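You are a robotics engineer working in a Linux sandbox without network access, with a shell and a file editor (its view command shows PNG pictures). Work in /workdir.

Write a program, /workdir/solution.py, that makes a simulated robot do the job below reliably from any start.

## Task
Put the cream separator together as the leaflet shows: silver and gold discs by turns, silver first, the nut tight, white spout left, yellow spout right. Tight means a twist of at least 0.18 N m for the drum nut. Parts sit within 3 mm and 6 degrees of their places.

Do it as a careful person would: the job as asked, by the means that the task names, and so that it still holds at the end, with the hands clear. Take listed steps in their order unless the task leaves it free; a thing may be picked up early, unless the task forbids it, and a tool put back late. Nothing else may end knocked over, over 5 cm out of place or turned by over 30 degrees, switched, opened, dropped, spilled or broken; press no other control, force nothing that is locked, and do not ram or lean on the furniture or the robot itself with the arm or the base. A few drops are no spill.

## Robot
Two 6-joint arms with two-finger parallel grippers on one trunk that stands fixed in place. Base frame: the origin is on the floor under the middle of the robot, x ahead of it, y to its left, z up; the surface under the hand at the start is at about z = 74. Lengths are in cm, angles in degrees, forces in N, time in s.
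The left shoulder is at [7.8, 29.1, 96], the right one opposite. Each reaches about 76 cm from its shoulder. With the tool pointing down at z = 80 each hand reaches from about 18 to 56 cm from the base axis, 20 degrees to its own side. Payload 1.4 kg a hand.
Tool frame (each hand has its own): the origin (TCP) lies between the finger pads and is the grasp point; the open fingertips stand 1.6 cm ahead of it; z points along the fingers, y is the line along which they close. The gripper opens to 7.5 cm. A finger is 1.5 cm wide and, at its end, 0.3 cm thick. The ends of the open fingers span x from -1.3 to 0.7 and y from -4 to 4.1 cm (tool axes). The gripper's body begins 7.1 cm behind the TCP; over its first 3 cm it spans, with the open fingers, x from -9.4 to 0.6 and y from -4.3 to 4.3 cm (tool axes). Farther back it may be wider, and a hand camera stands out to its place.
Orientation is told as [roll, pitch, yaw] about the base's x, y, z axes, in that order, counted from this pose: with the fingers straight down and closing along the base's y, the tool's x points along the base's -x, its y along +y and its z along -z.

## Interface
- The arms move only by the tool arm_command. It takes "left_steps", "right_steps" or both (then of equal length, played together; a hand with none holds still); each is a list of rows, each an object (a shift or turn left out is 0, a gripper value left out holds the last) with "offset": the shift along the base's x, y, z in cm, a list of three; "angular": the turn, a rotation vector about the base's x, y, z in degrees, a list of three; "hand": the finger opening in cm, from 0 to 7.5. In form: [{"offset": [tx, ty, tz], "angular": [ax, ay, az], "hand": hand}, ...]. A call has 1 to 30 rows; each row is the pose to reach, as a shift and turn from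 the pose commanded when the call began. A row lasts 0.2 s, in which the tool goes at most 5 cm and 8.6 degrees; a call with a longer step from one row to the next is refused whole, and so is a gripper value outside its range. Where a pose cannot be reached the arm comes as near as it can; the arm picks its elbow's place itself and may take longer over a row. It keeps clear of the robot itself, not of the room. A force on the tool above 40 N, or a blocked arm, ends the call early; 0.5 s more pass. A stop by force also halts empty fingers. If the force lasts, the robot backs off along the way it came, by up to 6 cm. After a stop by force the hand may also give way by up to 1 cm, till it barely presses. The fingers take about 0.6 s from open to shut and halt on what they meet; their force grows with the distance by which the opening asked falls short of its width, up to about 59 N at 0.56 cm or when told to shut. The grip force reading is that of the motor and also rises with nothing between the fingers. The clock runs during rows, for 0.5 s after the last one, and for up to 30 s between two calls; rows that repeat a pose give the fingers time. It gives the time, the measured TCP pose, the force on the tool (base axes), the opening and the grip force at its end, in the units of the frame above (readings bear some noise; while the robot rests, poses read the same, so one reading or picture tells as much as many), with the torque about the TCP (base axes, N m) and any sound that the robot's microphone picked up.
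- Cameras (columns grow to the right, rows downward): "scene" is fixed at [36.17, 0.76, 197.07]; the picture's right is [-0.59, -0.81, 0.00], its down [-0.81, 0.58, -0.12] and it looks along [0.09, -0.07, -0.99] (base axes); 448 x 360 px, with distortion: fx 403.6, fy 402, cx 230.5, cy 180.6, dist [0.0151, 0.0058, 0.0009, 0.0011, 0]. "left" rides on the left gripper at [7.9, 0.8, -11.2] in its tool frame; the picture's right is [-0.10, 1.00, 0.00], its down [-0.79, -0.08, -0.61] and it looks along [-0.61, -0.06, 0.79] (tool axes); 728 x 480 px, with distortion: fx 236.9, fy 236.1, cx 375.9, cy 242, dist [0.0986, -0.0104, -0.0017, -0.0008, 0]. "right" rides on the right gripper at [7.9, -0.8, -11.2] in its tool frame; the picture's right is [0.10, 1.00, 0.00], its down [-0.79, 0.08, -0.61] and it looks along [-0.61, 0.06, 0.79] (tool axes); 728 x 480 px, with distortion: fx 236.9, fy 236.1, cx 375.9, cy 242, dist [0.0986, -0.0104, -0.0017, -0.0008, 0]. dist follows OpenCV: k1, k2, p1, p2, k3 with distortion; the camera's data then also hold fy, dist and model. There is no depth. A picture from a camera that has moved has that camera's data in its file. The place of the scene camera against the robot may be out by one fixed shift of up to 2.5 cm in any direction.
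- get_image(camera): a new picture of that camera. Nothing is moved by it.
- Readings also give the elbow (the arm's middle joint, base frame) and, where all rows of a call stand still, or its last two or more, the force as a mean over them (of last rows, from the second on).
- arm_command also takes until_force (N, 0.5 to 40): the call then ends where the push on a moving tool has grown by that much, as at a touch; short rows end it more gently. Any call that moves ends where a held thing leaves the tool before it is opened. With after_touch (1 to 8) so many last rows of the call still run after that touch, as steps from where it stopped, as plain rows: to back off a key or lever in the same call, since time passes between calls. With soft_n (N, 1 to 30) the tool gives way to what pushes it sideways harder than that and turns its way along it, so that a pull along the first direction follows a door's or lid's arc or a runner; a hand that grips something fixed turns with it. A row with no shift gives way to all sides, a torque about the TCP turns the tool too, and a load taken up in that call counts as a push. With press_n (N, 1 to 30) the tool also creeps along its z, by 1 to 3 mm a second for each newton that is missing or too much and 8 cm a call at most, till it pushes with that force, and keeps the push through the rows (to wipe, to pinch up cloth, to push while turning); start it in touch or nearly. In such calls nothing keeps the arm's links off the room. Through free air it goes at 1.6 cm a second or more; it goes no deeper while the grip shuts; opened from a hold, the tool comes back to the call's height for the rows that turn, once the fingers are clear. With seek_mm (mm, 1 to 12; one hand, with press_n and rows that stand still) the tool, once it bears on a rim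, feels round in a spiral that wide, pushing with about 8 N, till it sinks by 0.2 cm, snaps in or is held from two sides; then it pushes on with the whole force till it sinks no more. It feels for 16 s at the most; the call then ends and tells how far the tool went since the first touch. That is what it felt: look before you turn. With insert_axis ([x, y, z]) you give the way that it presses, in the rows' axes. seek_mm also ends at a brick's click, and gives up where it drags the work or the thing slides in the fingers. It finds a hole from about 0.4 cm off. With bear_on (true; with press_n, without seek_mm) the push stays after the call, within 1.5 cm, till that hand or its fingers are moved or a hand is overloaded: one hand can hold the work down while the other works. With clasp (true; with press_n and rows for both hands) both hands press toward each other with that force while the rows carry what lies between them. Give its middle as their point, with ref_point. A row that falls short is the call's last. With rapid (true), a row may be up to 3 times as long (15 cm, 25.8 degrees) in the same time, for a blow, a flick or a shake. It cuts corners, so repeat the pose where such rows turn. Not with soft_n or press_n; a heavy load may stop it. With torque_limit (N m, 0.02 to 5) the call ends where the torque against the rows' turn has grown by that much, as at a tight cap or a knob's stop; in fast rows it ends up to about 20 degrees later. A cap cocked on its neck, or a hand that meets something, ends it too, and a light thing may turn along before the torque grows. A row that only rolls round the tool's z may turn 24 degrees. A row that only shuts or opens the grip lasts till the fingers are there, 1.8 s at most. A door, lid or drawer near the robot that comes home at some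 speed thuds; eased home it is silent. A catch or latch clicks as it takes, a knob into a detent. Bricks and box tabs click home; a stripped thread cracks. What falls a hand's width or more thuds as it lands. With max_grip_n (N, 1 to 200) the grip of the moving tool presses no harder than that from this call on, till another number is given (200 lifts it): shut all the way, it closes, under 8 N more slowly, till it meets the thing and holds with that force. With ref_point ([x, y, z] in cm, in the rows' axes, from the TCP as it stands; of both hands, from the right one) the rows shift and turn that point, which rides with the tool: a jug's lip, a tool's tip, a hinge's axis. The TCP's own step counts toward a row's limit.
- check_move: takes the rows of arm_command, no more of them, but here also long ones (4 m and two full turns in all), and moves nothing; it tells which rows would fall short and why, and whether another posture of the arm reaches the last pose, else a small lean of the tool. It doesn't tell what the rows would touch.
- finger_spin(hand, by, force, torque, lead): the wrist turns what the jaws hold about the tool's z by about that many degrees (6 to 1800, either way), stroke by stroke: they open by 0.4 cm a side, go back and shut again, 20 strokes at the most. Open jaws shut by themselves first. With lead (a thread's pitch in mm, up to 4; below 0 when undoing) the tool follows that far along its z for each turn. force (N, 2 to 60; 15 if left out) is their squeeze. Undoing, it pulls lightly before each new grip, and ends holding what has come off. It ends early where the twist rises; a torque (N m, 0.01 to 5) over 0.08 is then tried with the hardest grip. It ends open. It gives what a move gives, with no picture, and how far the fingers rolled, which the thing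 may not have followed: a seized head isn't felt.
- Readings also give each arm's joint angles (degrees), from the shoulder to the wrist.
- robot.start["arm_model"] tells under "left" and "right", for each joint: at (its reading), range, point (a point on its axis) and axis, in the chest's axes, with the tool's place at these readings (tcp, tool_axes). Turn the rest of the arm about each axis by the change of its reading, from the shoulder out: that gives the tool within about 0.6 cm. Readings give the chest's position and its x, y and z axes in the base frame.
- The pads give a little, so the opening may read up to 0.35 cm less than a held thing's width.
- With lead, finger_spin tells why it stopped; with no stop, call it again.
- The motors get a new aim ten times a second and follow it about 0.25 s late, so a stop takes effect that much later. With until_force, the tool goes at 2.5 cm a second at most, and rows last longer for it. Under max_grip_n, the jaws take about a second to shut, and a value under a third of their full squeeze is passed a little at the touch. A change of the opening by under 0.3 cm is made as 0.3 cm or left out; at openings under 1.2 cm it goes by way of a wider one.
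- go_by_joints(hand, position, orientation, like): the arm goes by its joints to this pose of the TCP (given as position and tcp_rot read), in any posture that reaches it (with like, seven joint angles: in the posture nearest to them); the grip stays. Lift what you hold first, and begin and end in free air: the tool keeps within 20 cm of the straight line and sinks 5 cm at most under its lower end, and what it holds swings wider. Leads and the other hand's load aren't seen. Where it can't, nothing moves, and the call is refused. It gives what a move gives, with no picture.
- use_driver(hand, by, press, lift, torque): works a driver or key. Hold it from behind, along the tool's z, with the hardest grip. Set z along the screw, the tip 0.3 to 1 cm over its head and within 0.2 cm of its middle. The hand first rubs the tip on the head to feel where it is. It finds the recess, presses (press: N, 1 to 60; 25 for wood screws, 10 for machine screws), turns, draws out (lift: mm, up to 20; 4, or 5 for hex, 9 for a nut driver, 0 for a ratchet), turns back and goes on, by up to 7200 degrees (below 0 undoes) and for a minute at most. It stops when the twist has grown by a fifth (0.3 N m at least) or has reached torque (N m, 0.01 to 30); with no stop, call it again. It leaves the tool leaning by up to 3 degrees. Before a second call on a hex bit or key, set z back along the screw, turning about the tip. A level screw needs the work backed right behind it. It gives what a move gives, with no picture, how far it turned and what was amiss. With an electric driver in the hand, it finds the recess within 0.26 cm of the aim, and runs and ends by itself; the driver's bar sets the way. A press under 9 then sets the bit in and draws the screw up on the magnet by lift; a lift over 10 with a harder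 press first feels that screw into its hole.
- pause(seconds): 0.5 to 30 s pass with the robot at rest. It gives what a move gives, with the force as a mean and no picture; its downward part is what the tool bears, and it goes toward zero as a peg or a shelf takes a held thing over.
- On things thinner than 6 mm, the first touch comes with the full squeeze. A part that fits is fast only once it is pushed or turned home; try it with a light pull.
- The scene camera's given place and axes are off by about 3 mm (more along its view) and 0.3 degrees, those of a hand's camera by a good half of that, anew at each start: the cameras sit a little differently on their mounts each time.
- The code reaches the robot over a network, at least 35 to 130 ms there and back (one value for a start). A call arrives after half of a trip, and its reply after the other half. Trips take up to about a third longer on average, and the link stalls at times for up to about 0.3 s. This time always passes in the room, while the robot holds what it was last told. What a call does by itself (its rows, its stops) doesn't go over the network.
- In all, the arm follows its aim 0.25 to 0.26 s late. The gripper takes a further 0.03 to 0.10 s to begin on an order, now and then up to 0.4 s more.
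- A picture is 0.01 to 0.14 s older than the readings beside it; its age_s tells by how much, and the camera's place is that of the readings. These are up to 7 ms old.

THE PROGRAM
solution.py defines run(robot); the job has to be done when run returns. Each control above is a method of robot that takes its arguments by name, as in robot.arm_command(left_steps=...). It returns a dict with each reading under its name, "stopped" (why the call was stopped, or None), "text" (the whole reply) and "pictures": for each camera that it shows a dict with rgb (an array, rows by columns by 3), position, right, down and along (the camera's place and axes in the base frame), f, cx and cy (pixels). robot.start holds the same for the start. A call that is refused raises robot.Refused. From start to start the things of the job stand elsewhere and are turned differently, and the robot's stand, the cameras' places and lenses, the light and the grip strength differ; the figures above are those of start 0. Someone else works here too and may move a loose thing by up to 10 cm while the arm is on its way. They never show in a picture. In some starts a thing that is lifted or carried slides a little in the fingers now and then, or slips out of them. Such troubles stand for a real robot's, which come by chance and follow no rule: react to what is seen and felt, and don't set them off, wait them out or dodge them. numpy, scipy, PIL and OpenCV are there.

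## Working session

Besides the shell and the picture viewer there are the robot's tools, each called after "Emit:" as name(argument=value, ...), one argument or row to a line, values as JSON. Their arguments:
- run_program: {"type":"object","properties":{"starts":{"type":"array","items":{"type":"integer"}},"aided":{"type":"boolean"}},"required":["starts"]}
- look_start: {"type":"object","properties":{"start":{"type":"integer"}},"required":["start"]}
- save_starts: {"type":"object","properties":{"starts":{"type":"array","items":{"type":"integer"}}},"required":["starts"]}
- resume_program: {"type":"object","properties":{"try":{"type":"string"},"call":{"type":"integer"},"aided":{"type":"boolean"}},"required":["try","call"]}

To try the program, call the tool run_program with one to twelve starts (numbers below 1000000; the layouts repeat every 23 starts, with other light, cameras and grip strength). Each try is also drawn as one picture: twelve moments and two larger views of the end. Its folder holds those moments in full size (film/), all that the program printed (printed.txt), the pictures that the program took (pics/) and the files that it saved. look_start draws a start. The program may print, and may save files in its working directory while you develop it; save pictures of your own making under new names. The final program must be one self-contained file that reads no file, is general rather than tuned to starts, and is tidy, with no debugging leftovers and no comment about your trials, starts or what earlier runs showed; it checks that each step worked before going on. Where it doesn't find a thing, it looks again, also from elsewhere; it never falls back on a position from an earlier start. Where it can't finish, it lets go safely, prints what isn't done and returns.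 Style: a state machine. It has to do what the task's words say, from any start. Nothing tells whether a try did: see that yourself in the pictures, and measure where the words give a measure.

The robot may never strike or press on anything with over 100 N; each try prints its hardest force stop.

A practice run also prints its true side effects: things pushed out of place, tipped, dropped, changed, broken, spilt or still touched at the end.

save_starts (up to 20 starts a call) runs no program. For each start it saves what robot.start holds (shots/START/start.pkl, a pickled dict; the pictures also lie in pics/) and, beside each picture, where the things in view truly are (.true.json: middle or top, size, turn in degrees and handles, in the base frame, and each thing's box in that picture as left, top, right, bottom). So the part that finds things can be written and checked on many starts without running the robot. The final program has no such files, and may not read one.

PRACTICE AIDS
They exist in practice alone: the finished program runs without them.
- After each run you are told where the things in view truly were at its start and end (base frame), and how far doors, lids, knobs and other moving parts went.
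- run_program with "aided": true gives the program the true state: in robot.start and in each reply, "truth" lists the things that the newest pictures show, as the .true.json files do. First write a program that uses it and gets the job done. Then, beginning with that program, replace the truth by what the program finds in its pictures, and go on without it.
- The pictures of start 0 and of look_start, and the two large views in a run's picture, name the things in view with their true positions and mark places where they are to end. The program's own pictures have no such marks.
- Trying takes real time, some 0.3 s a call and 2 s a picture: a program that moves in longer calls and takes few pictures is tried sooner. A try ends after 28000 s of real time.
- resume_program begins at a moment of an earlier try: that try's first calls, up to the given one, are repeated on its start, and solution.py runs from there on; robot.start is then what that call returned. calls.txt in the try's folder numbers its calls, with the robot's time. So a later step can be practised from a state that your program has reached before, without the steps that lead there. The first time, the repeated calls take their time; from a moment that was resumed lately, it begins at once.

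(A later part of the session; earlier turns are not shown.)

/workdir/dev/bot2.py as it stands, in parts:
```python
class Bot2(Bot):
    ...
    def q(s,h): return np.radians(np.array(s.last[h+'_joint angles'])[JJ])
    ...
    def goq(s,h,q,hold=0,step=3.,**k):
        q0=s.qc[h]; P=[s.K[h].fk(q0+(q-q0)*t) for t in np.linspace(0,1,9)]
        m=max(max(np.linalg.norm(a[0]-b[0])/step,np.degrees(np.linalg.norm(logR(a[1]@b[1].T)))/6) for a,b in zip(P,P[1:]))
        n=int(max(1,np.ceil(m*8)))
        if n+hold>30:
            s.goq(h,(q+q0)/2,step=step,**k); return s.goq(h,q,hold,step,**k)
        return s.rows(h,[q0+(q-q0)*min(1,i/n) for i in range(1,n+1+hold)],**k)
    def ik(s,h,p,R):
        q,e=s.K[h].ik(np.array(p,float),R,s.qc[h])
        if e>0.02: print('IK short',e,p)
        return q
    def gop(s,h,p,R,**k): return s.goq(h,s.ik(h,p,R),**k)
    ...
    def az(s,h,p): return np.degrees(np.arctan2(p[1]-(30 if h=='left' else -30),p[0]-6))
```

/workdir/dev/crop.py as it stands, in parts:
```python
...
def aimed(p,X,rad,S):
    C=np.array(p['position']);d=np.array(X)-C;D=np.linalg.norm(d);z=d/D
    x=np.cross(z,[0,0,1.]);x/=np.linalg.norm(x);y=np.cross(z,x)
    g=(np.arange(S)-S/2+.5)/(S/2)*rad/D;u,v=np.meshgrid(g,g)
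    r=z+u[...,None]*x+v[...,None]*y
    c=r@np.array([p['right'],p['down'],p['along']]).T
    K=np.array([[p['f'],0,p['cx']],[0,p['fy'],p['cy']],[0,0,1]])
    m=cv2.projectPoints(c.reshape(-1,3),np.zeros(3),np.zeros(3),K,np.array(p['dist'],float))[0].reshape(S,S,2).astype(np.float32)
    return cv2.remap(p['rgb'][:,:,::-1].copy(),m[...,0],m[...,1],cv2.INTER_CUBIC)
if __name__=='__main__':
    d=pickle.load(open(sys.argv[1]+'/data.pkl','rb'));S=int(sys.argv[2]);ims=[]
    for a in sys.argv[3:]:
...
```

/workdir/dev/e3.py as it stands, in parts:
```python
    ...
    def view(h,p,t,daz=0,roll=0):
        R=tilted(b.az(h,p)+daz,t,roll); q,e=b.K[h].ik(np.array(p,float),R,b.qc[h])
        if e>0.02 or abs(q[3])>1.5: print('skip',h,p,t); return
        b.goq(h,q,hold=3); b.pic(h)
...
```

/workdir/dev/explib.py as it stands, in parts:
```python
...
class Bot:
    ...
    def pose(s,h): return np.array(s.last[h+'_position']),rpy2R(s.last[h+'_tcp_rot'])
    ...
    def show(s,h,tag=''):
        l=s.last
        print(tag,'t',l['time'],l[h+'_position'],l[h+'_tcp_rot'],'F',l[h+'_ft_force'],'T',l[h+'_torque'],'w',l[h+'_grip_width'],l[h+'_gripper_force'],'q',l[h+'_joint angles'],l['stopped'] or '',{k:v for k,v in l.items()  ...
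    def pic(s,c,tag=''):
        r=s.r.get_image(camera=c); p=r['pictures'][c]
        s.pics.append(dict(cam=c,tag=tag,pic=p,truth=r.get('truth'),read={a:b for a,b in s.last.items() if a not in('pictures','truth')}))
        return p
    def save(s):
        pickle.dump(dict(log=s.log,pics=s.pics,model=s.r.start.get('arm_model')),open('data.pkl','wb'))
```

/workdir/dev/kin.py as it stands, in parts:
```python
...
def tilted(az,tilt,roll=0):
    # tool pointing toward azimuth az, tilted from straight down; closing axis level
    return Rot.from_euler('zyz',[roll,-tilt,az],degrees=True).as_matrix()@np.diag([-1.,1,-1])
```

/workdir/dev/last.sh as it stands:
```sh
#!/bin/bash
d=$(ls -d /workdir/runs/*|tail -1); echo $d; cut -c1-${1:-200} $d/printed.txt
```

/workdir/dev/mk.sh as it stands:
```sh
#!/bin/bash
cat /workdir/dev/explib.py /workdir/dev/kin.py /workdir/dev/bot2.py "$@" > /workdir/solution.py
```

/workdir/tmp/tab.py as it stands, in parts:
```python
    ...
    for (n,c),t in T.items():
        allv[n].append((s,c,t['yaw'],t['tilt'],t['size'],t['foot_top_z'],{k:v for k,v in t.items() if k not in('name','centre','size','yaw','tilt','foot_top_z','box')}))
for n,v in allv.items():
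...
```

View /workdir/tmp/a.png

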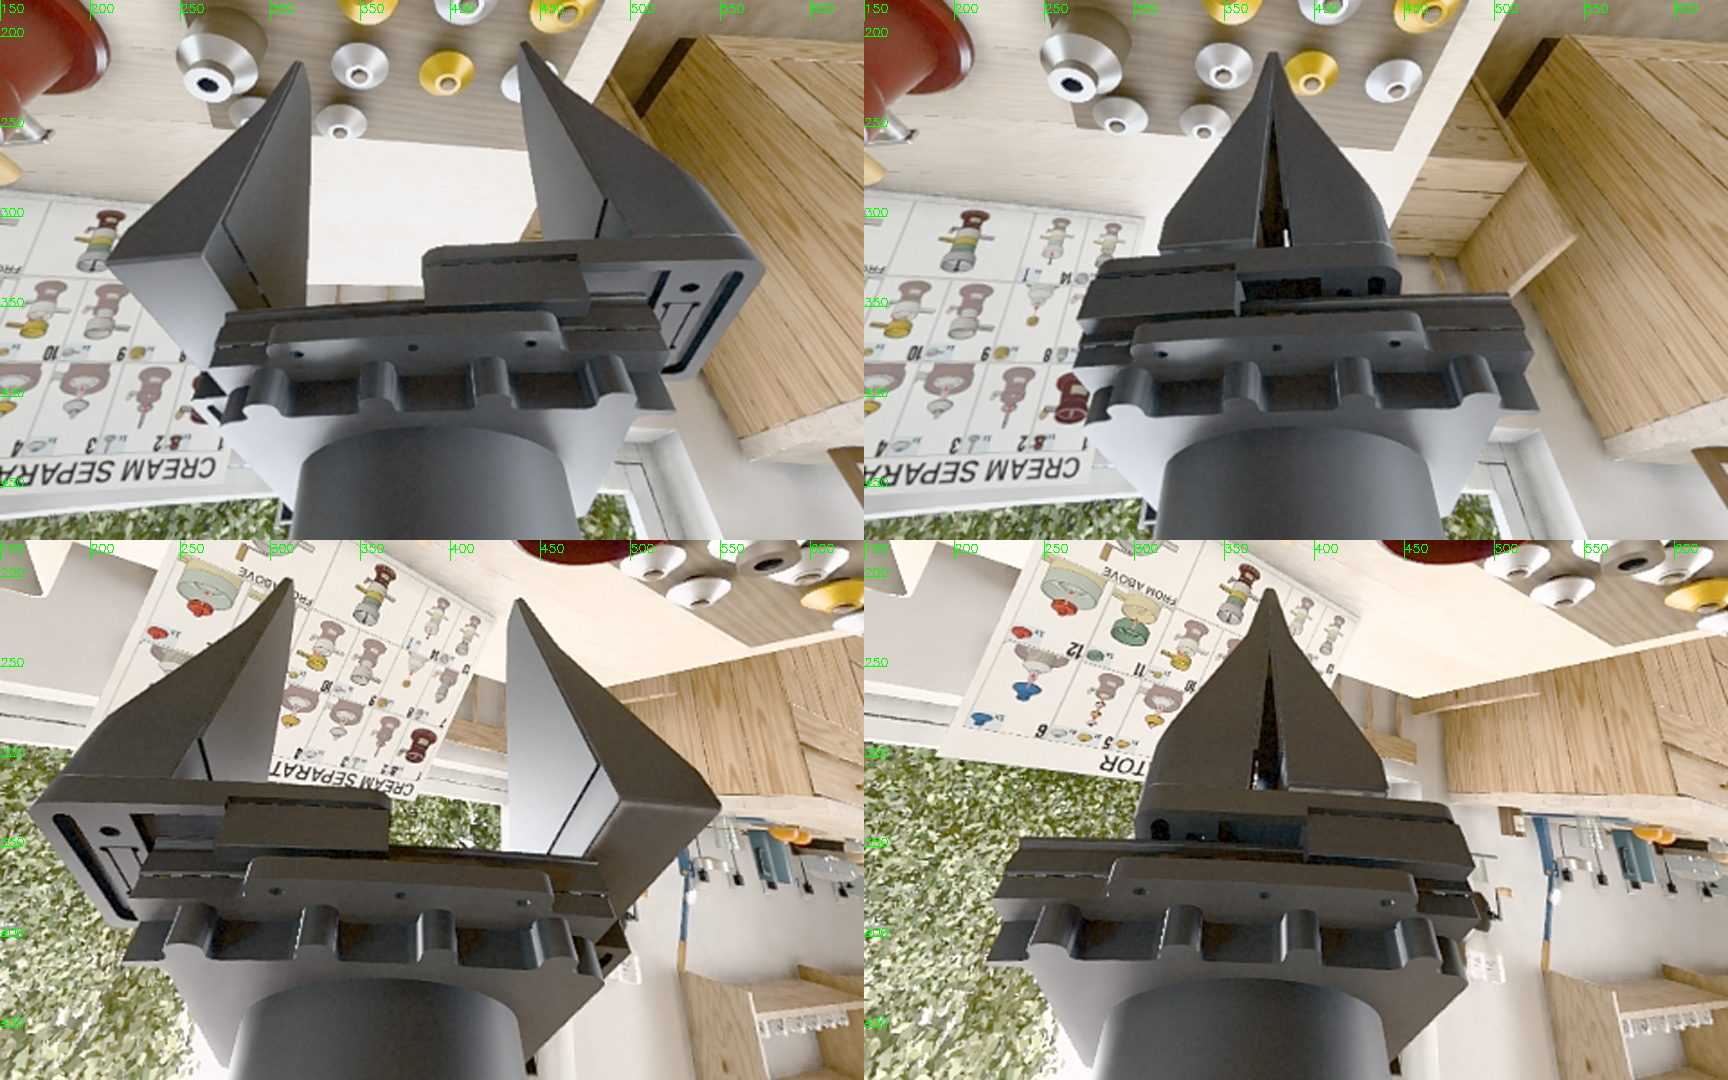

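```bash
cd /workdir; mkdir -p src; cat > src/00_head.py <<'E'
"""Assembles the cream separator: a state machine over look, pick, place and check steps."""
import cv2
import numpy as np
from scipy.spatial.transform import Rotation

UP = np.array([0.0, 0.0, 1.0])
TOOL_DOWN = np.diag([-1.0, 1.0, -1.0])


# ---------------------------------------------------------------- geometry

def unit(v):
    return v / np.linalg.norm(v, axis=-1, keepdims=True)


def turn(w):
    """Rotation matrix of a rotation vector (radians)."""
    return cv2.Rodrigues(np.asarray(w, float))[0]


def turn_vector(R):
    return Rotation.from_matrix(R).as_rotvec()


def spin(degrees):
    return turn(UP * np.radians(degrees))


def turn_onto(a, b):
    """The shortest rotation that takes direction a to direction b."""
    w = np.cross(a, b)
    s = np.linalg.norm(w)
    return np.eye(3) if s < 1e-9 else turn(w / s * np.arctan2(s, a @ b))


def heading(v):
    return np.degrees(np.arctan2(v[1], v[0]))


def level(degrees):
    return np.array([np.cos(np.radians(degrees)), np.sin(np.radians(degrees)), 0.0])


def wrap(degrees, period=360.0):
    return (degrees + period / 2) % period - period / 2


def angle_between(a, b):
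    return np.degrees(np.arctan2(np.linalg.norm(np.cross(a, b)), a @ b))


def tool_axes(azimuth, tilt, roll=0.0):
    """The tool leaning from straight down toward an azimuth, then rolled about the fingers."""
    return Rotation.from_euler("zyz", [roll, -tilt, azimuth], degrees=True).as_matrix() @ TOOL_DOWN


class Pose:
    """A rigid placement: position p and rotation R."""

    def __init__(self, p=(0, 0, 0), R=None):
        self.p = np.array(p, float)
        self.R = np.eye(3) if R is None else np.array(R, float)

    def __mul__(self, other):
        return Pose(self.p + self.R @ other.p, self.R @ other.R)

    def __call__(self, points):
        return np.asarray(points, float) @ self.R.T + self.p

    def inverse(self):
        return Pose(-self.R.T @ self.p, self.R.T)

    def shifted(self, d):
        return Pose(self.p + np.asarray(d, float), self.R)

    def turned(self, R, about):
        return Pose(about + R @ (self.p - about), R @ self.R)

    def toward(self, other, share):
        w = turn_vector(other.R @ self.R.T)
        return Pose(self.p + share * (other.p - self.p), turn(share * w) @ self.R)

    @property
    def axis(self):
        return self.R[:, 2]

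    @property
    def yaw(self):
        return heading(self.R[:, 0])
E
cat > src/20_vision.py <<'E'


# ---------------------------------------------------------------- pictures and edge fitting

# Outline of the left hand in its own picture, shut and wide open; the right hand is its mirror image.
FINGER_OUTLINES = np.array([
    [[[375, 209], [380, 225], [385, 330], [313, 330], [317, 300], [365, 238]],
     [[316, 214], [322, 228], [321, 360], [209, 328], [217, 313], [290, 243]]],
    [[[378, 209], [372, 222], [372, 330], [445, 330], [432, 287], [388, 237]],
     [[440, 203], [438, 215], [449, 330], [577, 330], [540, 292], [470, 238]]]], float)
PALM_OUTLINE = np.array([[205, 318], [585, 305], [585, 480], [205, 480]], float)


class View:
    """One picture with its lens and the pose of its camera (x right, y down, z along)."""

    def __init__(self, picture, hand=None, opening=None):
        self.rgb = np.ascontiguousarray(picture["rgb"])
        self.focal = np.array([picture["f"], picture.get("fy", picture["f"])], float)
        self.centre = np.array([picture["cx"], picture["cy"]], float)
        self.dist = np.array(picture.get("dist", np.zeros(5)), float)
        u, _, v = np.linalg.svd(np.array([picture["right"], picture["down"], picture["along"]], float).T)
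        self.pose = Pose(picture["position"], u @ v)
        self.size = np.array(self.rgb.shape[1::-1])
        log = np.log(cv2.GaussianBlur(self.rgb.astype(np.float32), (0, 0), 0.6) + 25.0)
        r, g, b = cv2.split(log)
        self.tone = cv2.merge([(r + g + b) / 3, 0.8 * (r - g), 0.6 * ((r + g) / 2 - b)])
        self.free = np.ones(self.rgb.shape[:2], np.uint8)
        if hand:
            share = opening / 7.5
            for outline in [f[0] + share * (f[1] - f[0]) for f in FINGER_OUTLINES] + [PALM_OUTLINE]:
                outline = outline * [1, 1] if hand == "left" else outline * [-1, 1] + [2 * self.centre[0], 0]
                cv2.fillPoly(self.free, [np.round(outline).astype(np.int32)], 0)
            self.free = cv2.erode(self.free, np.ones((9, 9), np.uint8))
        self.free[:3], self.free[-3:], self.free[:, :3], self.free[:, -3:] = 0, 0, 0, 0

    def project(self, points):
        """Pixels of points in the base frame; what lies outside the lens's field gets a far pixel."""
        c = (points - self.pose.p) @ self.pose.R
        depth = np.maximum(c[..., 2], 1e-3)
        x, y = c[..., 0] / depth, c[..., 1] / depth
        r2 = np.minimum(x * x + y * y, 4.0)
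        k1, k2, p1, p2, k3 = self.dist
        k = 1 + r2 * (k1 + r2 * (k2 + r2 * k3))
        uv = np.stack([x * k + 2 * p1 * x * y + p2 * (r2 + 2 * x * x),
                       y * k + 2 * p2 * x * y + p1 * (r2 + 2 * y * y)], -1)
        return np.where(r2[..., None] < 4.0, uv * self.focal + self.centre, -1e3)

    def rays(self, pixels):
        K = np.array([[self.focal[0], 0, self.centre[0]], [0, self.focal[1], self.centre[1]], [0, 0, 1]])
        xy = cv2.undistortPoints(np.asarray(pixels, float).reshape(-1, 1, 2), K, self.dist)[:, 0]
        return unit(np.c_[xy, np.ones(len(xy))] @ self.pose.R.T)

    def sees(self, pixels):
        i = np.clip(np.round(pixels).astype(int), 0, self.size - 1)
        return self.free[i[..., 1], i[..., 0]] > 0

    @staticmethod
    def lookup(image, pixels):
        """Bilinear values of an image at an array of pixels of any shape."""
        flat = pixels.reshape(-1, 2).astype(np.float32)
        padded = np.zeros((-(-len(flat) // 512) * 512 or 512, 2), np.float32)
        padded[:len(flat)] = flat
        out = cv2.remap(image, padded.reshape(-1, 512, 2), None, cv2.INTER_LINEAR, borderMode=cv2.BORDER_REPLICATE)
        return out.reshape(len(padded), -1)[:len(flat)].reshape(pixels.shape[:-1] + image.shape[2:])

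    def edge_strips(self, pixels, normals, reach):
        """Offsets along each normal and the strength of the edge that crosses it there."""
        s = np.arange(-reach - 1.5, reach + 1.6, 0.5)
        line = pixels[:, None] + s[:, None] * normals[:, None]
        side = 1.2 * normals[:, None, ::-1] * [1, -1]
        tone = sum(self.lookup(self.tone, line + k * side) for k in (-1, 0, 1)) / 3
        strength = np.linalg.norm(tone[:, 3:] - tone[:, :-3], axis=2)
        clear = self.sees(line)
        return (s[3:] + s[:-3]) / 2, strength, clear[:, 3:] & clear[:, :-3]

    def edge_peaks(self, pixels, normals, reach):
        """For each point: the offsets of the edges near it, and how telling each one is (0 to 1)."""
        s, g, clear = self.edge_strips(pixels, normals, reach)
        a, b, c = g[:, :-2], g[:, 1:-1], g[:, 2:]
        peak = (b > a) & (b >= c) & clear[:, 1:-1]
        offsets = s[1:-1] + 0.25 * (a - c) / np.minimum(a - 2 * b + c, -1e-6) * peak
        return offsets, peak * b * b / (b * b + 0.07 ** 2)


class Shape:
    """A body of revolution: a closed profile of (radius, height, weight of the edge at that corner)."""

    def __init__(self, profile):
        self.profile = np.array(profile, float)
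        self.radius, self.height = self.profile[:, :2].max(0)

    def hides(self, eye, points):
        """Which points lie behind the body as seen from the eye (all in the body's frame)."""
        (r0, z0), (r1, z1) = self.profile[:, :2].T, np.roll(self.profile[:, :2], -1, 0).T
        z1 = np.where(abs(z1 - z0) < 1e-3, z0 + 1e-3, z1)
        d = unit(eye - points)
        slope = (r1 - r0) / (z1 - z0)
        r = r0 + slope * (points[:, 2:] - z0)
        dr = slope * d[:, 2:]
        a = (d[:, :2] ** 2).sum(1)[:, None] - dr * dr
        b = (d[:, :2] * points[:, :2]).sum(1)[:, None] - r * dr
        c = (points[:, :2] ** 2).sum(1)[:, None] - r * r
        det = b * b - a * c
        root = np.sqrt(np.maximum(det, 0))
        far = np.linalg.norm(eye - points, axis=1)[:, None]
        hidden = np.zeros(len(points), bool)
        for sign in (-1, 1):
            t = (-b + sign * root) / np.where(abs(a) < 1e-9, 1e-9, a)
            u = (points[:, 2:] + t * d[:, 2:] - z0) / (z1 - z0)
            hidden |= ((det > 0) & (t > 0.08) & (t < far) & (u >= 0) & (u <= 1)).any(1)
        return hidden

    def outline(self, eye, spacing):
        """Points, tangents, weights and profile places of the edges that show from the eye."""
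        found = []
        far, bearing = np.hypot(eye[0], eye[1]), np.arctan2(eye[1], eye[0])
        for i, (r, z, weight) in enumerate(self.profile):
            if weight > 0:
                n = int(np.clip(2 * np.pi * r / spacing, 12, 140))
                a = bearing + (np.arange(n) + 0.5) * 2 * np.pi / n
                c, s, one = np.cos(a), np.sin(a), np.ones(n)
                found.append(np.c_[r * c, r * s, z * one, -s, c, 0 * one, weight * one, i * one])
            r1, z1 = self.profile[(i + 1) % len(self.profile), :2]
            if z1 - z < 0.35 or far < 1e-3:
                continue
            grazing = (r - (r1 - r) / (z1 - z) * (z - eye[2])) / far
            if abs(grazing) < 0.97:
                n = int(np.clip(np.hypot(r1 - r, z1 - z) / spacing, 2, 40))
                u = (np.arange(n) + 0.5) / n
                for a in bearing + np.array([-1, 1]) * np.arccos(grazing):
                    c, s, rr, one = np.cos(a), np.sin(a), r + u * (r1 - r), np.ones(n)
                    along = unit(np.array([(r1 - r) * c, (r1 - r) * s, z1 - z]))
                    found.append(np.c_[rr * c, rr * s, z + u * (z1 - z), np.outer(one, along), one, i + u])
        found = np.vstack(found)
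        lifted = found[:, :3] + 0.01 * unit(found[:, :3] * [1, 1, 0] + 1e-9)
        found = found[~self.hides(eye, lifted)]
        return found[:, :3], found[:, 3:6], found[:, 6], found[:, 7]


class Trace:
    """A body's expected edges in one view, and the picture's edges near them."""

    def __init__(self, view, shape, pose, reach, others=(), pitch=4.0):
        eye = pose.inverse()(view.pose.p)
        spacing = pitch * np.linalg.norm(eye - UP * shape.height / 2) / view.focal[0]
        local, tangents, weights, places = shape.outline(eye, spacing)
        points = pose(local)
        pixels = view.project(points)
        along = view.project(pose(local + 0.02 * tangents)) - pixels
        keep = view.sees(pixels) & (np.linalg.norm(along, axis=1) > 0.004 * pitch / spacing)
        for other, other_pose in others:
            back = other_pose.inverse()
            keep[keep] = ~other.hides(back(view.pose.p), back(points[keep]))
        self.count = int(keep.sum())
        self.points, self.local, self.pixels = points[keep], local[keep], pixels[keep]
        self.weights, self.places = weights[keep], places[keep]
        self.normals = unit(along[keep])[:, ::-1] * [1, -1]
        moved = view.project(self.points[:, None] + 0.01 * np.eye(3)) - self.pixels[:, None]
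        self.slope = np.einsum("nij,nj->ni", moved, self.normals) / 0.01
        self.offsets, self.telling = view.edge_peaks(self.pixels, self.normals, reach)

    def jacobian(self, about):
        """Pixels along each normal per shift of the body and per turn of it about a point."""
        return np.c_[self.slope, np.cross(self.points - about, self.slope)]

    def pull(self, shift, blur):
        """Where the nearby edges draw each point, and how firmly."""
        w = self.telling * np.exp(-0.5 * ((self.offsets - shift[:, None]) / blur) ** 2)
        total = w.sum(1)
        return (w * self.offsets).sum(1) / (total + 1e-9), self.weights * total / (total + 0.25)

    def match(self):
        """The share of the expected edges that the picture shows, from 0 to 1."""
        w = self.telling * np.exp(-0.5 * (self.offsets / 0.8) ** 2)
        return float((self.weights * w.max(1, initial=0)).sum() / (self.weights.sum() + 5.0))
E
cat > src/10_parts.py <<'E'
PROFILES = {
 "disc": [(0.85,1.5,0),(2.6,0,0),(2.75,0,.5),(2.75,0.18,1),(1.27,1.7,1),(0.85,1.7,1)],
 "neck": [(0.85,1.5,0),(2.6,0,0),(2.75,0,.5),(2.75,0.18,1),(1.27,1.7,.5),(1.27,2.8,1),(0.85,2.8,1)],
 "foot": [(0,0,0),(3.35,0,.5),(3.35,0.9,1),(2.35,0.9,1),(1.1,2.1,.5),(1.1,2.4,1),(0.75,2.4,.3),(0.75,8.0,.5),(0.55,8.2,0),(0.55,9.55,.3),(0.45,9.7,1),(0,9.7,0)],
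 "hood": [(0.8,6,0),(3.05,4.2,0),(3.05,0,0),(3.25,0,.5),(3.25,4.3,1),(1.7,6.1,.5),(1.7,7.2,1),(0.8,7.2,1)],
 "nut": [(0.6,0,0),(1.48,0,.5),(1.48,1.4,1),(0.6,1.4,1)],
 "stand": [(0,0,0),(7.5,0,1),(7.5,0.9,.5),(7.0,1.3,.5),(5.0,1.3,.3),(4.8,7.6,.3),(5.6,8.9,.3),(5.6,11.5,1),(5.3,11.8,.5),(5.1,11.8,1),(5.1,10.0,.3),(0,10.0,0)],
 "white": [(3.6,0,1),(5.6,0,0),(5.8,0.3,1),(5.8,5.3,1),(5.55,5.6,.5),(5.4,5.6,1),(5.4,1.0,.5),(3.9,1.0,0),(3.9,2.0,1),(3.6,2.0,1)],
 "yellow": [(2.3,0.7,1),(5.6,0,0),(5.8,0.3,1),(5.8,4.3,1),(5.55,4.6,.5),(5.4,4.6,1),(5.4,1.0,.5),(2.3,1.0,1)],
 "chamber": [(0,0.5,0),(5.6,0,0),(5.85,0.3,1),(5.85,4.0,1),(5.5,4.0,1),(5.5,0.9,.5),(3.2,0.9,.3),(3.2,1.5,1),(2.9,1.5,1),(2.9,0.9,.5),(0,0.9,0)],
 "float": [(0,0,0),(2.6,0,1),(2.6,1.0,.7),(2.4,1.2,.7),(0.75,1.2,.3),(0.75,2.6,.5),(0.55,2.8,.7),(0,2.8,0)],
 "plug": [(0,0,0),(0.55,0,0),(0.55,8.5,0),(1.25,8.5,1),(1.25,10.5,.5),(1.05,10.7,1),(0,10.7,0)],
 "bowl": [(0.6,0,0),(5.3,0,.5),(5.3,0.9,.5),(8.0,3.8,.7),(8.0,9.0,1),(7.75,9.0,1),(7.75,3.9,.7),(5.0,1.2,.5),(1.0,1.2,0),(1.0,3.5,1),(0.6,3.5,1)],
}
E
cat > dev/ba.py <<'E'
import pickle,json,sys
for f in ['00_head','20_vision','10_parts']: exec(open(f'/workdir/src/{f}.py').read())
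np.set_printoptions(suppress=True,linewidth=200,precision=2)
NAMES={'cream separator stand':'stand','drum foot':'foot','silver cone disc':'disc','gold cone disc':'disc','blue neck disc':'neck','drum hood':'hood','white milk spout':'white','yellow cream spout':'yellow','float chamber':'chamber'}
def truth(s):
    T={}
    for c in ['scene','left','right']:
        for t in json.load(open(f'/workdir/shots/{s}/pics/000_{c}.true.json'))['things']: T[tuple(t['centre'])]=t
    out=[]
    for t in T.values():
        k=NAMES[t['name']];p=np.array(t['centre']);p[2]=t['foot_top_z'][0]
        if k=='white': p-=3.85*level(t['yaw']+180)
        if k=='yellow': p-=3.85*level(t['yaw'])
        if k=='stand': pass
        out.append([k,Pose(p,spin(t['yaw'])),t])
    return out
def loadviews(run):
    d=pickle.load(open(run+'/data.pkl','rb'));V=[]
    for p in d['pics']:
        h=p['cam'];v=View(p['pic'],h if h!='scene' else None,p['read'].get(h+'_grip_width'));v.hand=h;v.read=p['read'];v.given=v.pose;V.append(v)
    return V,d
def aimed(v,X,rad,S,traces=(),gam=0.7):
    C=v.pose.p;d=np.array(X)-C;D=np.linalg.norm(d);z=d/D
    x=unit(np.cross(z,UP));y=np.cross(z,x)
    g=(np.arange(S)-S/2+.5)/(S/2)*rad/D;a,b=np.meshgrid(g,g)
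    m=v.project(C+z+a[...,None]*x+b[...,None]*y).astype(np.float32)
    im=cv2.remap(v.rgb[:,:,::-1].copy(),m,None,cv2.INTER_CUBIC);im=(255*(im/255.)**gam).astype(np.uint8)
    for P in traces:
        c=(P-C)@np.array([x,y,z]).T;uv=c[:,:2]/c[:,2:]*D/rad*S/2+S/2-.5
        for u in uv: cv2.circle(im,(int(u[0]*8),int(u[1]*8)),7,(255,0,255),-1,cv2.LINE_AA,3)
    return im
def sheet(ims,cols=4,name='/workdir/tmp/a.png'):
    ims=list(ims);cols=min(cols,len(ims))
    while len(ims)%cols: ims.append(ims[0]*0)
    cv2.imwrite(name,np.vstack([np.hstack(ims[i:i+cols]) for i in range(0,len(ims),cols)]))
def label(im,t): cv2.putText(im,str(t),(4,16),0,0.55,(0,255,0),2);return im
def fitcam(v,objs,SH,blurs=(8,6,4,3,2,1.5,1,0.8)):
    for blur in blurs:
        tr=[Trace(v,SH[k],P,2.5*blur+1) for k,P,*_ in objs];tr=[t for t in tr if t.count>10]
        if not tr: return 0,0
        x=np.zeros(6);J=[t.jacobian(v.pose.p) for t in tr]
        for it in range(4):
            H=np.diag([.3]*3+[100.]*3);g=np.zeros(6)
            for t,j in zip(tr,J):
                m,w=t.pull(j@x,blur);w=w/blur**2;H+=j.T@(j*w[:,None]);g+=j.T@(w*m)
            x=np.linalg.solve(H,g)
        v.pose=Pose(v.pose.p-x[:3],turn(-x[3:])@v.pose.R)
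    tr=[Trace(v,SH[k],P,3) for k,P,*_ in objs];n=sum(t.count for t in tr)
    return sum(t.match()*t.count for t in tr)/max(n,1),n
E
cat > tmp/t1.py <<'E'
exec(open('dev/ba.py').read())
SH={k:Shape(v) for k,v in PROFILES.items()}
V,d=loadviews('runs/007_start0');O=truth(0)
import time
for i,v in enumerate(V[:28]):
    t=time.time();sc,n=fitcam(v,[o for o in O if o[0] in('disc','foot','hood')],SH)
    print(i,'%.2f'%sc,n,v.pose.p-v.given.p,np.degrees(turn_vector(v.pose.R@v.given.R.T)),'%.2f'%(time.time()-t))
ims=[]
for i,k in [(6,3),(9,1),(21,1),(17,12),(15,12),(23,0),(3,2),(7,8)]:
    o=O[k];v=V[i];s=SH[o[0]];ims.append(label(aimed(v,o[1].p+UP*s.height/2,max(s.radius,s.height/2)*1.4,440,[Trace(v,s,o[1],3).points]),(i,o[0])))
sheet(ims)
E
python3 tmp/t1.py
```

```text
0 0.56 449 [-0.36 -0.23 -0.12] [-0.9  -1.47  1.53] 0.09
1 0.51 376 [-0.03 -0.31  0.29] [-1.1  -0.62  1.26] 0.08
2 0.47 424 [-0.5  -0.02 -0.1 ] [-1.45 -1.12  1.36] 0.08
3 0.51 805 [-0.49 -0.51 -0.21] [ 0.01 -1.62  1.59] 0.10
4 0.49 782 [-0.48 -0.28 -0.27] [-0.09 -1.93  1.65] 0.10
5 0.47 824 [-0.4  -0.18 -0.2 ] [-0.54 -1.77  1.71] 0.11
6 0.49 573 [-0.31 -0.16  0.04] [-1.19 -1.41  1.19] 0.11
7 0.39 397 [-0.5  -0.36  0.06] [-1.03 -1.27  1.36] 0.09
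8 0.51 487 [-0.01 -0.27  0.07] [-0.9  -1.93  1.21] 0.09
9 0.48 627 [-0.73 -0.05 -0.1 ] [-0.81 -0.85  1.88] 0.09
10 0.56 434 [-0.09 -0.06  0.23] [-0.84 -1.61  1.21] 0.09
11 0.56 583 [-0.74 -0.06 -0.11] [-0.98 -1.41  1.89] 0.09
12 0.56 731 [-0.6  -0.39 -0.18] [-0.54 -1.68  1.68] 0.10
13 0.49 53 [-0.27  0.42 -1.87] [-1.86 -3.9  -0.77] 0.07
14 0.59 32 [ 0.53 -0.46  0.32] [-0.02  1.09 -0.99] 0.07
15 0.51 295 [-0.37 -0.72 -0.35] [-0.39 -1.42  2.28] 0.08
16 0.44 566 [-0.72 -0.35 -0.34] [-0.77 -1.31  1.68] 0.10
17 0.47 531 [-0.61 -0.27 -0.15] [-1.28 -0.88  1.08] 0.10
18 0.46 725 [-0.34 -0.2  -0.17] [-0.49 -1.81  1.76] 0.11
19 0.45 800 [-0.08 -0.25  0.05] [-1.18 -1.65  0.65] 0.11
20 0.48 516 [-0.48 -0.46 -0.2 ] [-0.71 -1.25  1.95] 0.10
21 0.48 670 [-0.5  -0.4   0.03] [-1.25 -0.87  1.5 ] 0.11
22 0.00 0 [0. 0. 0.] [0. 0. 0.] 0.01
23 0.00 0 [0. 0. 0.] [0. 0. 0.] 0.01
24 0.33 63 [ 2.29  0.36 -1.72] [ 4.   -0.61 -0.61] 0.08
25 0.52 202 [-0.79 -0.38 -1.04] [-0.94 -1.68  1.79] 0.08
26 0.51 444 [-0.69 -0.54 -0.76] [-0.55 -1.22  1.84] 0.09
27 0.57 692 [-0.39 -0.45 -0.11] [-0.06 -1.69  1.8 ] 0.10
```

View /workdir/tmp/a.png

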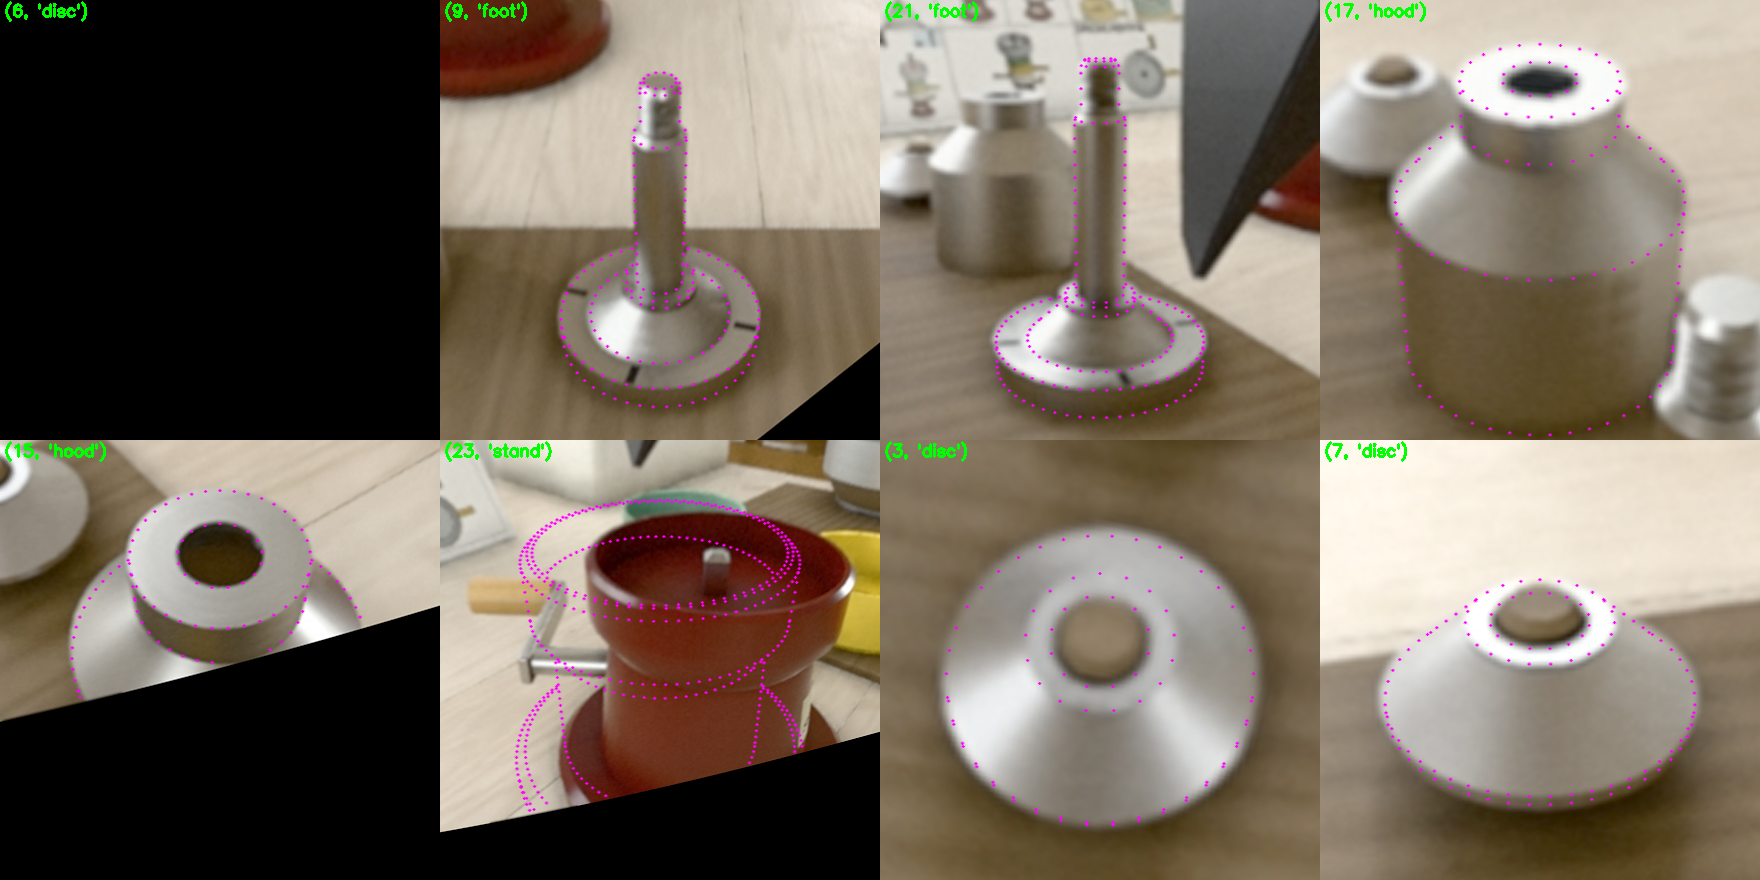

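```bash
cd /workdir; cat > dev/e4.py <<'E'
def run(robot):
    b=Bot2(robot); rng=np.random.default_rng(1)
    def view(h,p,t,daz=0,roll=0):
        R=tilted(b.az(h,p)+daz,t,roll); q,e=b.K[h].ik(np.array(p,float),R,b.qc[h])
        if e>0.02 or abs(q[3])>1.5: print('skip',h,p,t); return
        b.goq(h,q,hold=3); b.pic(h)
    b.gop('left',[40,12,95],tilted(0,0),hold=3)
    b.gop('right',[42,-8,108],tilted(80,65),hold=3); b.pic('right'); b.show('left'); b.pic('left')
    b.gop('right',[36,-4,103],tilted(85,65),hold=3); b.pic('right'); b.pic('left')
    b.gop('right',[30,-45,100],tilted(-20,10))
    h='left'
    for a in [([50,30,98],25),([56,30,92],30,0,30),([56,30,92],30,0,-30),([45,32,92],5),([42,35,88],0),([50,36,86],15),([54,36,86],35),([60,26,86],35),([50,38,88],30,50),([50,24,92],30,-40),([42,40,92],25,0,60),([42,28,95],10,0,-60),([38,25,100],5),([48,40,96],25),([56,15,94],35),([58,15,89],35),([48,14,92],15),([45,17,91],30),([40,30,90],10),([38,36,84],10),([39,36,84],30),([34,24,86],10),([36,24,86],30),([45,10,98],25),([55,0,94],40),([50,0,90],40),([45,5,100],25),([35,5,98],10),([35,35,100],10)]:
        view(h,*a)
    h='right'
    for a in [([48,-40,98],25),([56,-35,92],30,0,30),([56,-35,92],30,0,-30),([45,-32,92],5),([52,-30,90],25),([52,-30,90],40),([64,-31,88],42),([66,-31,86],45),([50,-30,92],30,50),([50,-45,94],30,-40),([42,-52,92],10),([38,-50,90],30),([42,-30,92],25,0,60),([42,-28,95],10,0,-60),([43,-27,90],15),([38,-26,86],30),([40,-36,94],15),([38,-38,92],35),([52,-52,96],35),([54,-53,92],35),([50,-50,90],45),([50,-18,100],30),([54,-10,94],30),([50,-10,92],40),([45,-13,86],35),([45,-5,100],25),([35,-5,98],10),([50,-12,98],30)]:
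        view(h,*a)
    b.save()
E
dev/mk.sh dev/e4.py
```

```text
(no output)
```

Emit:
run_program(
  starts=[0,25,21],
)

```text
start 0: the program ran to its end; ended at 169 s after 122 calls; force stops 0; side effects: none; picture: runs/008_start0/film.png
truly, at the start (base frame, cm): cream separator stand middle [55.5, -7.3, 79.9], turned -55.0 degrees; drum foot middle [42.2, 14.5, 79.6], turned -104.0 degrees; silver cone disc middle [45.4, 33.7, 76.9], turned -89.0 degrees; gold cone disc middle [36.5, 42.2, 76.9], turned -89.0 degrees; silver cone disc middle [62.6, 14.8, 76.9], turned -89.0 degrees; gold cone disc middle [54.1, 33.9, 76.9], turned -89.0 degrees; silver cone disc middle [53.9, 42.6, 76.9], turned -89.0 degrees; gold cone disc middle [45.6, 25.0, 76.9], turned -89.0 degrees; silver cone disc middle [62.4, 23.8, 76.9], turned -89.0 degrees; gold cone disc middle [45.2, 42.4, 76.9], turned -89.0 degrees; silver cone disc middle [54.3, 25.2, 76.9], turned -89.0 degrees; blue neck disc middle [31.0, 21.7, 76.0], turned -44.0 degrees; drum hood middle [53.1, 13.4, 78.4], turned 119.0 degrees; white milk spout middle [39.6, -48.8, 77.6], turned -90.0 degrees; yellow cream spout middle [51.7, -32.0, 77.1], turned -90.0 degrees; float chamber middle [70.2, -30.7, 76.8], turned -22.0 degrees
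truly, at the end (base frame, cm): cream separator stand middle [55.5, -7.3, 79.9], turned -55.0 degrees; drum foot middle [42.2, 14.5, 79.6], turned -104.0 degrees; silver cone disc middle [45.4, 33.7, 76.9], turned -89.0 degrees; gold cone disc middle [36.5, 42.2, 76.9], turned -89.0 degrees; silver cone disc middle [62.6, 14.8, 76.9], turned -89.0 degrees; gold cone disc middle [54.1, 33.9, 76.9], turned -89.0 degrees; silver cone disc middle [53.9, 42.6, 76.9], turned -89.0 degrees; gold cone disc middle [45.6, 25.0, 76.9], turned -89.0 degrees; silver cone disc middle [62.4, 23.8, 76.9], turned -89.0 degrees; gold cone disc middle [45.2, 42.4, 76.9], turned -89.0 degrees; silver cone disc middle [54.3, 25.2, 76.9], turned -89.0 degrees; blue neck disc middle [31.0, 21.7, 76.0], turned -44.0 degrees; drum hood middle [54.5, 16.1, 78.4], turned 121.0 degrees; white milk spout middle [39.6, -48.8, 77.6], turned -90.0 degrees; yellow cream spout middle [51.7, -32.0, 77.1], turned -90.0 degrees; float chamber middle [70.2, -30.7, 76.8], turned -22.0 degrees
 t 7.4 [39.9, 12.1, 94.99] [0.6, 0.1, 0.5] F [-0.7, 0.9, -0.2] T [0.01, 0.01, 0.0] w 7.5 0.1 q [25.2, 35.1, 0.0, 65.4, 79.8, 90.5, 25.7]

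start 25: the program ran to its end; ended at 168 s after 122 calls; force stops 0; side effects: none; picture: runs/008_start25/film.png
truly, at the start (base frame, cm): cream separator stand middle [57.7, -6.6, 79.9], turned -66.0 degrees; drum foot middle [39.2, 10.4, 79.6], turned -76.0 degrees; silver cone disc middle [46.4, 32.8, 76.9], turned -88.0 degrees; gold cone disc middle [37.4, 41.2, 76.9], turned -88.0 degrees; silver cone disc middle [63.8, 14.1, 76.9], turned -88.0 degrees; gold cone disc middle [55.1, 33.1, 76.9], turned -88.0 degrees; silver cone disc middle [54.8, 41.8, 76.9], turned -88.0 degrees; gold cone disc middle [46.7, 24.1, 76.9], turned -88.0 degrees; silver cone disc middle [63.5, 23.1, 76.9], turned -88.0 degrees; gold cone disc middle [46.1, 41.5, 76.9], turned -88.0 degrees; silver cone disc middle [55.4, 24.4, 76.9], turned -88.0 degrees; blue neck disc middle [36.4, 25.7, 76.2], turned -48.0 degrees; drum hood middle [51.6, 15.6, 78.4], turned -53.0 degrees; white milk spout middle [39.2, -53.1, 77.6], turned 22.0 degrees; yellow cream spout middle [51.8, -31.5, 77.1], turned -89.0 degrees; float chamber middle [69.9, -32.1, 76.8], turned -130.0 degrees
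truly, at the end (base frame, cm): cream separator stand middle [57.7, -6.6, 79.9], turned -66.0 degrees; drum foot middle [39.2, 10.4, 79.6], turned -76.0 degrees; silver cone disc middle [46.4, 32.8, 76.9], turned -88.0 degrees; gold cone disc middle [37.4, 41.2, 76.9], turned -88.0 degrees; silver cone disc middle [63.8, 14.1, 76.9], turned -88.0 degrees; gold cone disc middle [55.1, 33.1, 76.9], turned -88.0 degrees; silver cone disc middle [54.8, 41.8, 76.9], turned -88.0 degrees; gold cone disc middle [46.7, 24.1, 76.9], turned -88.0 degrees; silver cone disc middle [63.5, 23.1, 76.9], turned -88.0 degrees; gold cone disc middle [46.1, 41.5, 76.9], turned -88.0 degrees; silver cone disc middle [55.4, 24.4, 76.9], turned -88.0 degrees; blue neck disc middle [36.4, 25.7, 76.2], turned -48.0 degrees; drum hood middle [51.6, 15.6, 78.4], turned -53.0 degrees; white milk spout middle [39.2, -53.1, 77.6], turned 22.0 degrees; yellow cream spout middle [51.8, -31.5, 77.1], turned -89.0 degrees; float chamber middle [69.9, -32.1, 76.8], turned -130.0 degrees
 t 9.5 [39.69, 12.2, 95.01] [-0.2, 0.4, -0.3] F [-1.2, 0.2, -0.9] T [-0.01, 0.0, -0.03] w 7.5 0.1 q [24.9, 34.6, 0.0, 66.3, 79.4, 89.6, 24.6]

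start 21: the program ran to its end; ended at 180 s after 122 calls; force stops 0; side effects: none; picture: runs/008_start21/film.png
truly, at the start (base frame, cm): cream separator stand middle [58.5, -8.4, 79.9], turned -84.0 degrees; drum foot middle [34.2, 19.2, 79.6], turned 72.0 degrees; silver cone disc middle [48.3, 37.2, 76.9], turned -98.0 degrees; gold cone disc middle [40.8, 47.0, 76.9], turned -98.0 degrees; silver cone disc middle [62.3, 15.8, 76.9], turned -98.0 degrees; gold cone disc middle [56.9, 36.0, 76.9], turned -98.0 degrees; silver cone disc middle [58.1, 44.6, 76.9], turned -98.0 degrees; gold cone disc middle [47.1, 28.6, 76.9], turned -98.0 degrees; silver cone disc middle [63.5, 24.7, 76.9], turned -98.0 degrees; gold cone disc middle [49.4, 45.8, 76.9], turned -98.0 degrees; silver cone disc middle [55.7, 27.4, 76.9], turned -98.0 degrees; blue neck disc middle [38.5, 29.7, 76.2], turned -98.0 degrees; drum hood middle [52.0, 12.3, 78.4], turned -51.0 degrees; white milk spout middle [38.1, -49.7, 77.6], turned -93.0 degrees; yellow cream spout middle [50.9, -33.4, 77.1], turned -93.0 degrees; float chamber middle [68.4, -28.8, 76.8], turned 151.0 degrees
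truly, at the end (base frame, cm): cream separator stand middle [58.5, -8.4, 79.9], turned -84.0 degrees; drum foot middle [34.2, 19.2, 79.6], turned 72.0 degrees; silver cone disc middle [48.3, 37.2, 76.9], turned -98.0 degrees; gold cone disc middle [40.8, 47.0, 76.9], turned -98.0 degrees; silver cone disc middle [62.3, 15.8, 76.9], turned -98.0 degrees; gold cone disc middle [56.9, 36.0, 76.9], turned -98.0 degrees; silver cone disc middle [58.1, 44.6, 76.9], turned -98.0 degrees; gold cone disc middle [47.1, 28.6, 76.9], turned -98.0 degrees; silver cone disc middle [63.5, 24.7, 76.9], turned -98.0 degrees; gold cone disc middle [49.4, 45.8, 76.9], turned -98.0 degrees; silver cone disc middle [55.7, 27.4, 76.9], turned -98.0 degrees; blue neck disc middle [42.4, 34.7, 76.2], turned -101.0 degrees; drum hood middle [52.0, 12.3, 78.4], turned -51.0 degrees; white milk spout middle [38.1, -49.7, 77.6], turned -93.0 degrees; yellow cream spout middle [50.9, -33.4, 77.1], turned -93.0 degrees; float chamber middle [68.4, -28.8, 76.8], turned 151.0 degrees
 t 9.7 [39.82, 12.03, 95.11] [-0.1, 0.3, -0.4] F [-1.3, -0.2, -0.6] T [-0.03, -0.01, 0.01] w 7.5 0.0 q [25.1, 35.1, 0.0, 65.3, 79.9, 89.8, 24.7]
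```

```bash
cd /workdir; dev/last.sh; cat > tmp/t2.py <<'E'
exec(open('dev/ba.py').read())
V,d=loadviews('runs/008_start0')
ims=[]
for i in (0,2):
    v=V[i];r=v.read;T=Pose(r['left_position'],Rotation.from_euler('xyz',r['left_tcp_rot'],degrees=True).as_matrix()@TOOL_DOWN)
    g=np.array([[x,0,z] for x in range(-12,13,2) for z in range(-20,3,2)],float)
    ims.append(aimed(v,T([0,0,-8]),15,800,[T(g),T(np.array([[x,0,0] for x in np.arange(-1,1.1,.2)]))]))
sheet(ims)
E
python3 tmp/t2.py
```

```text
/workdir/runs/008_start25
 t 9.5 [39.69, 12.2, 95.01] [-0.2, 0.4, -0.3] F [-1.2, 0.2, -0.9] T [-0.01, 0.0, -0.03] w 7.5 0.1 q [24.9, 34.6, 0.0, 66.3, 79.4, 89.6, 24.6]  
```

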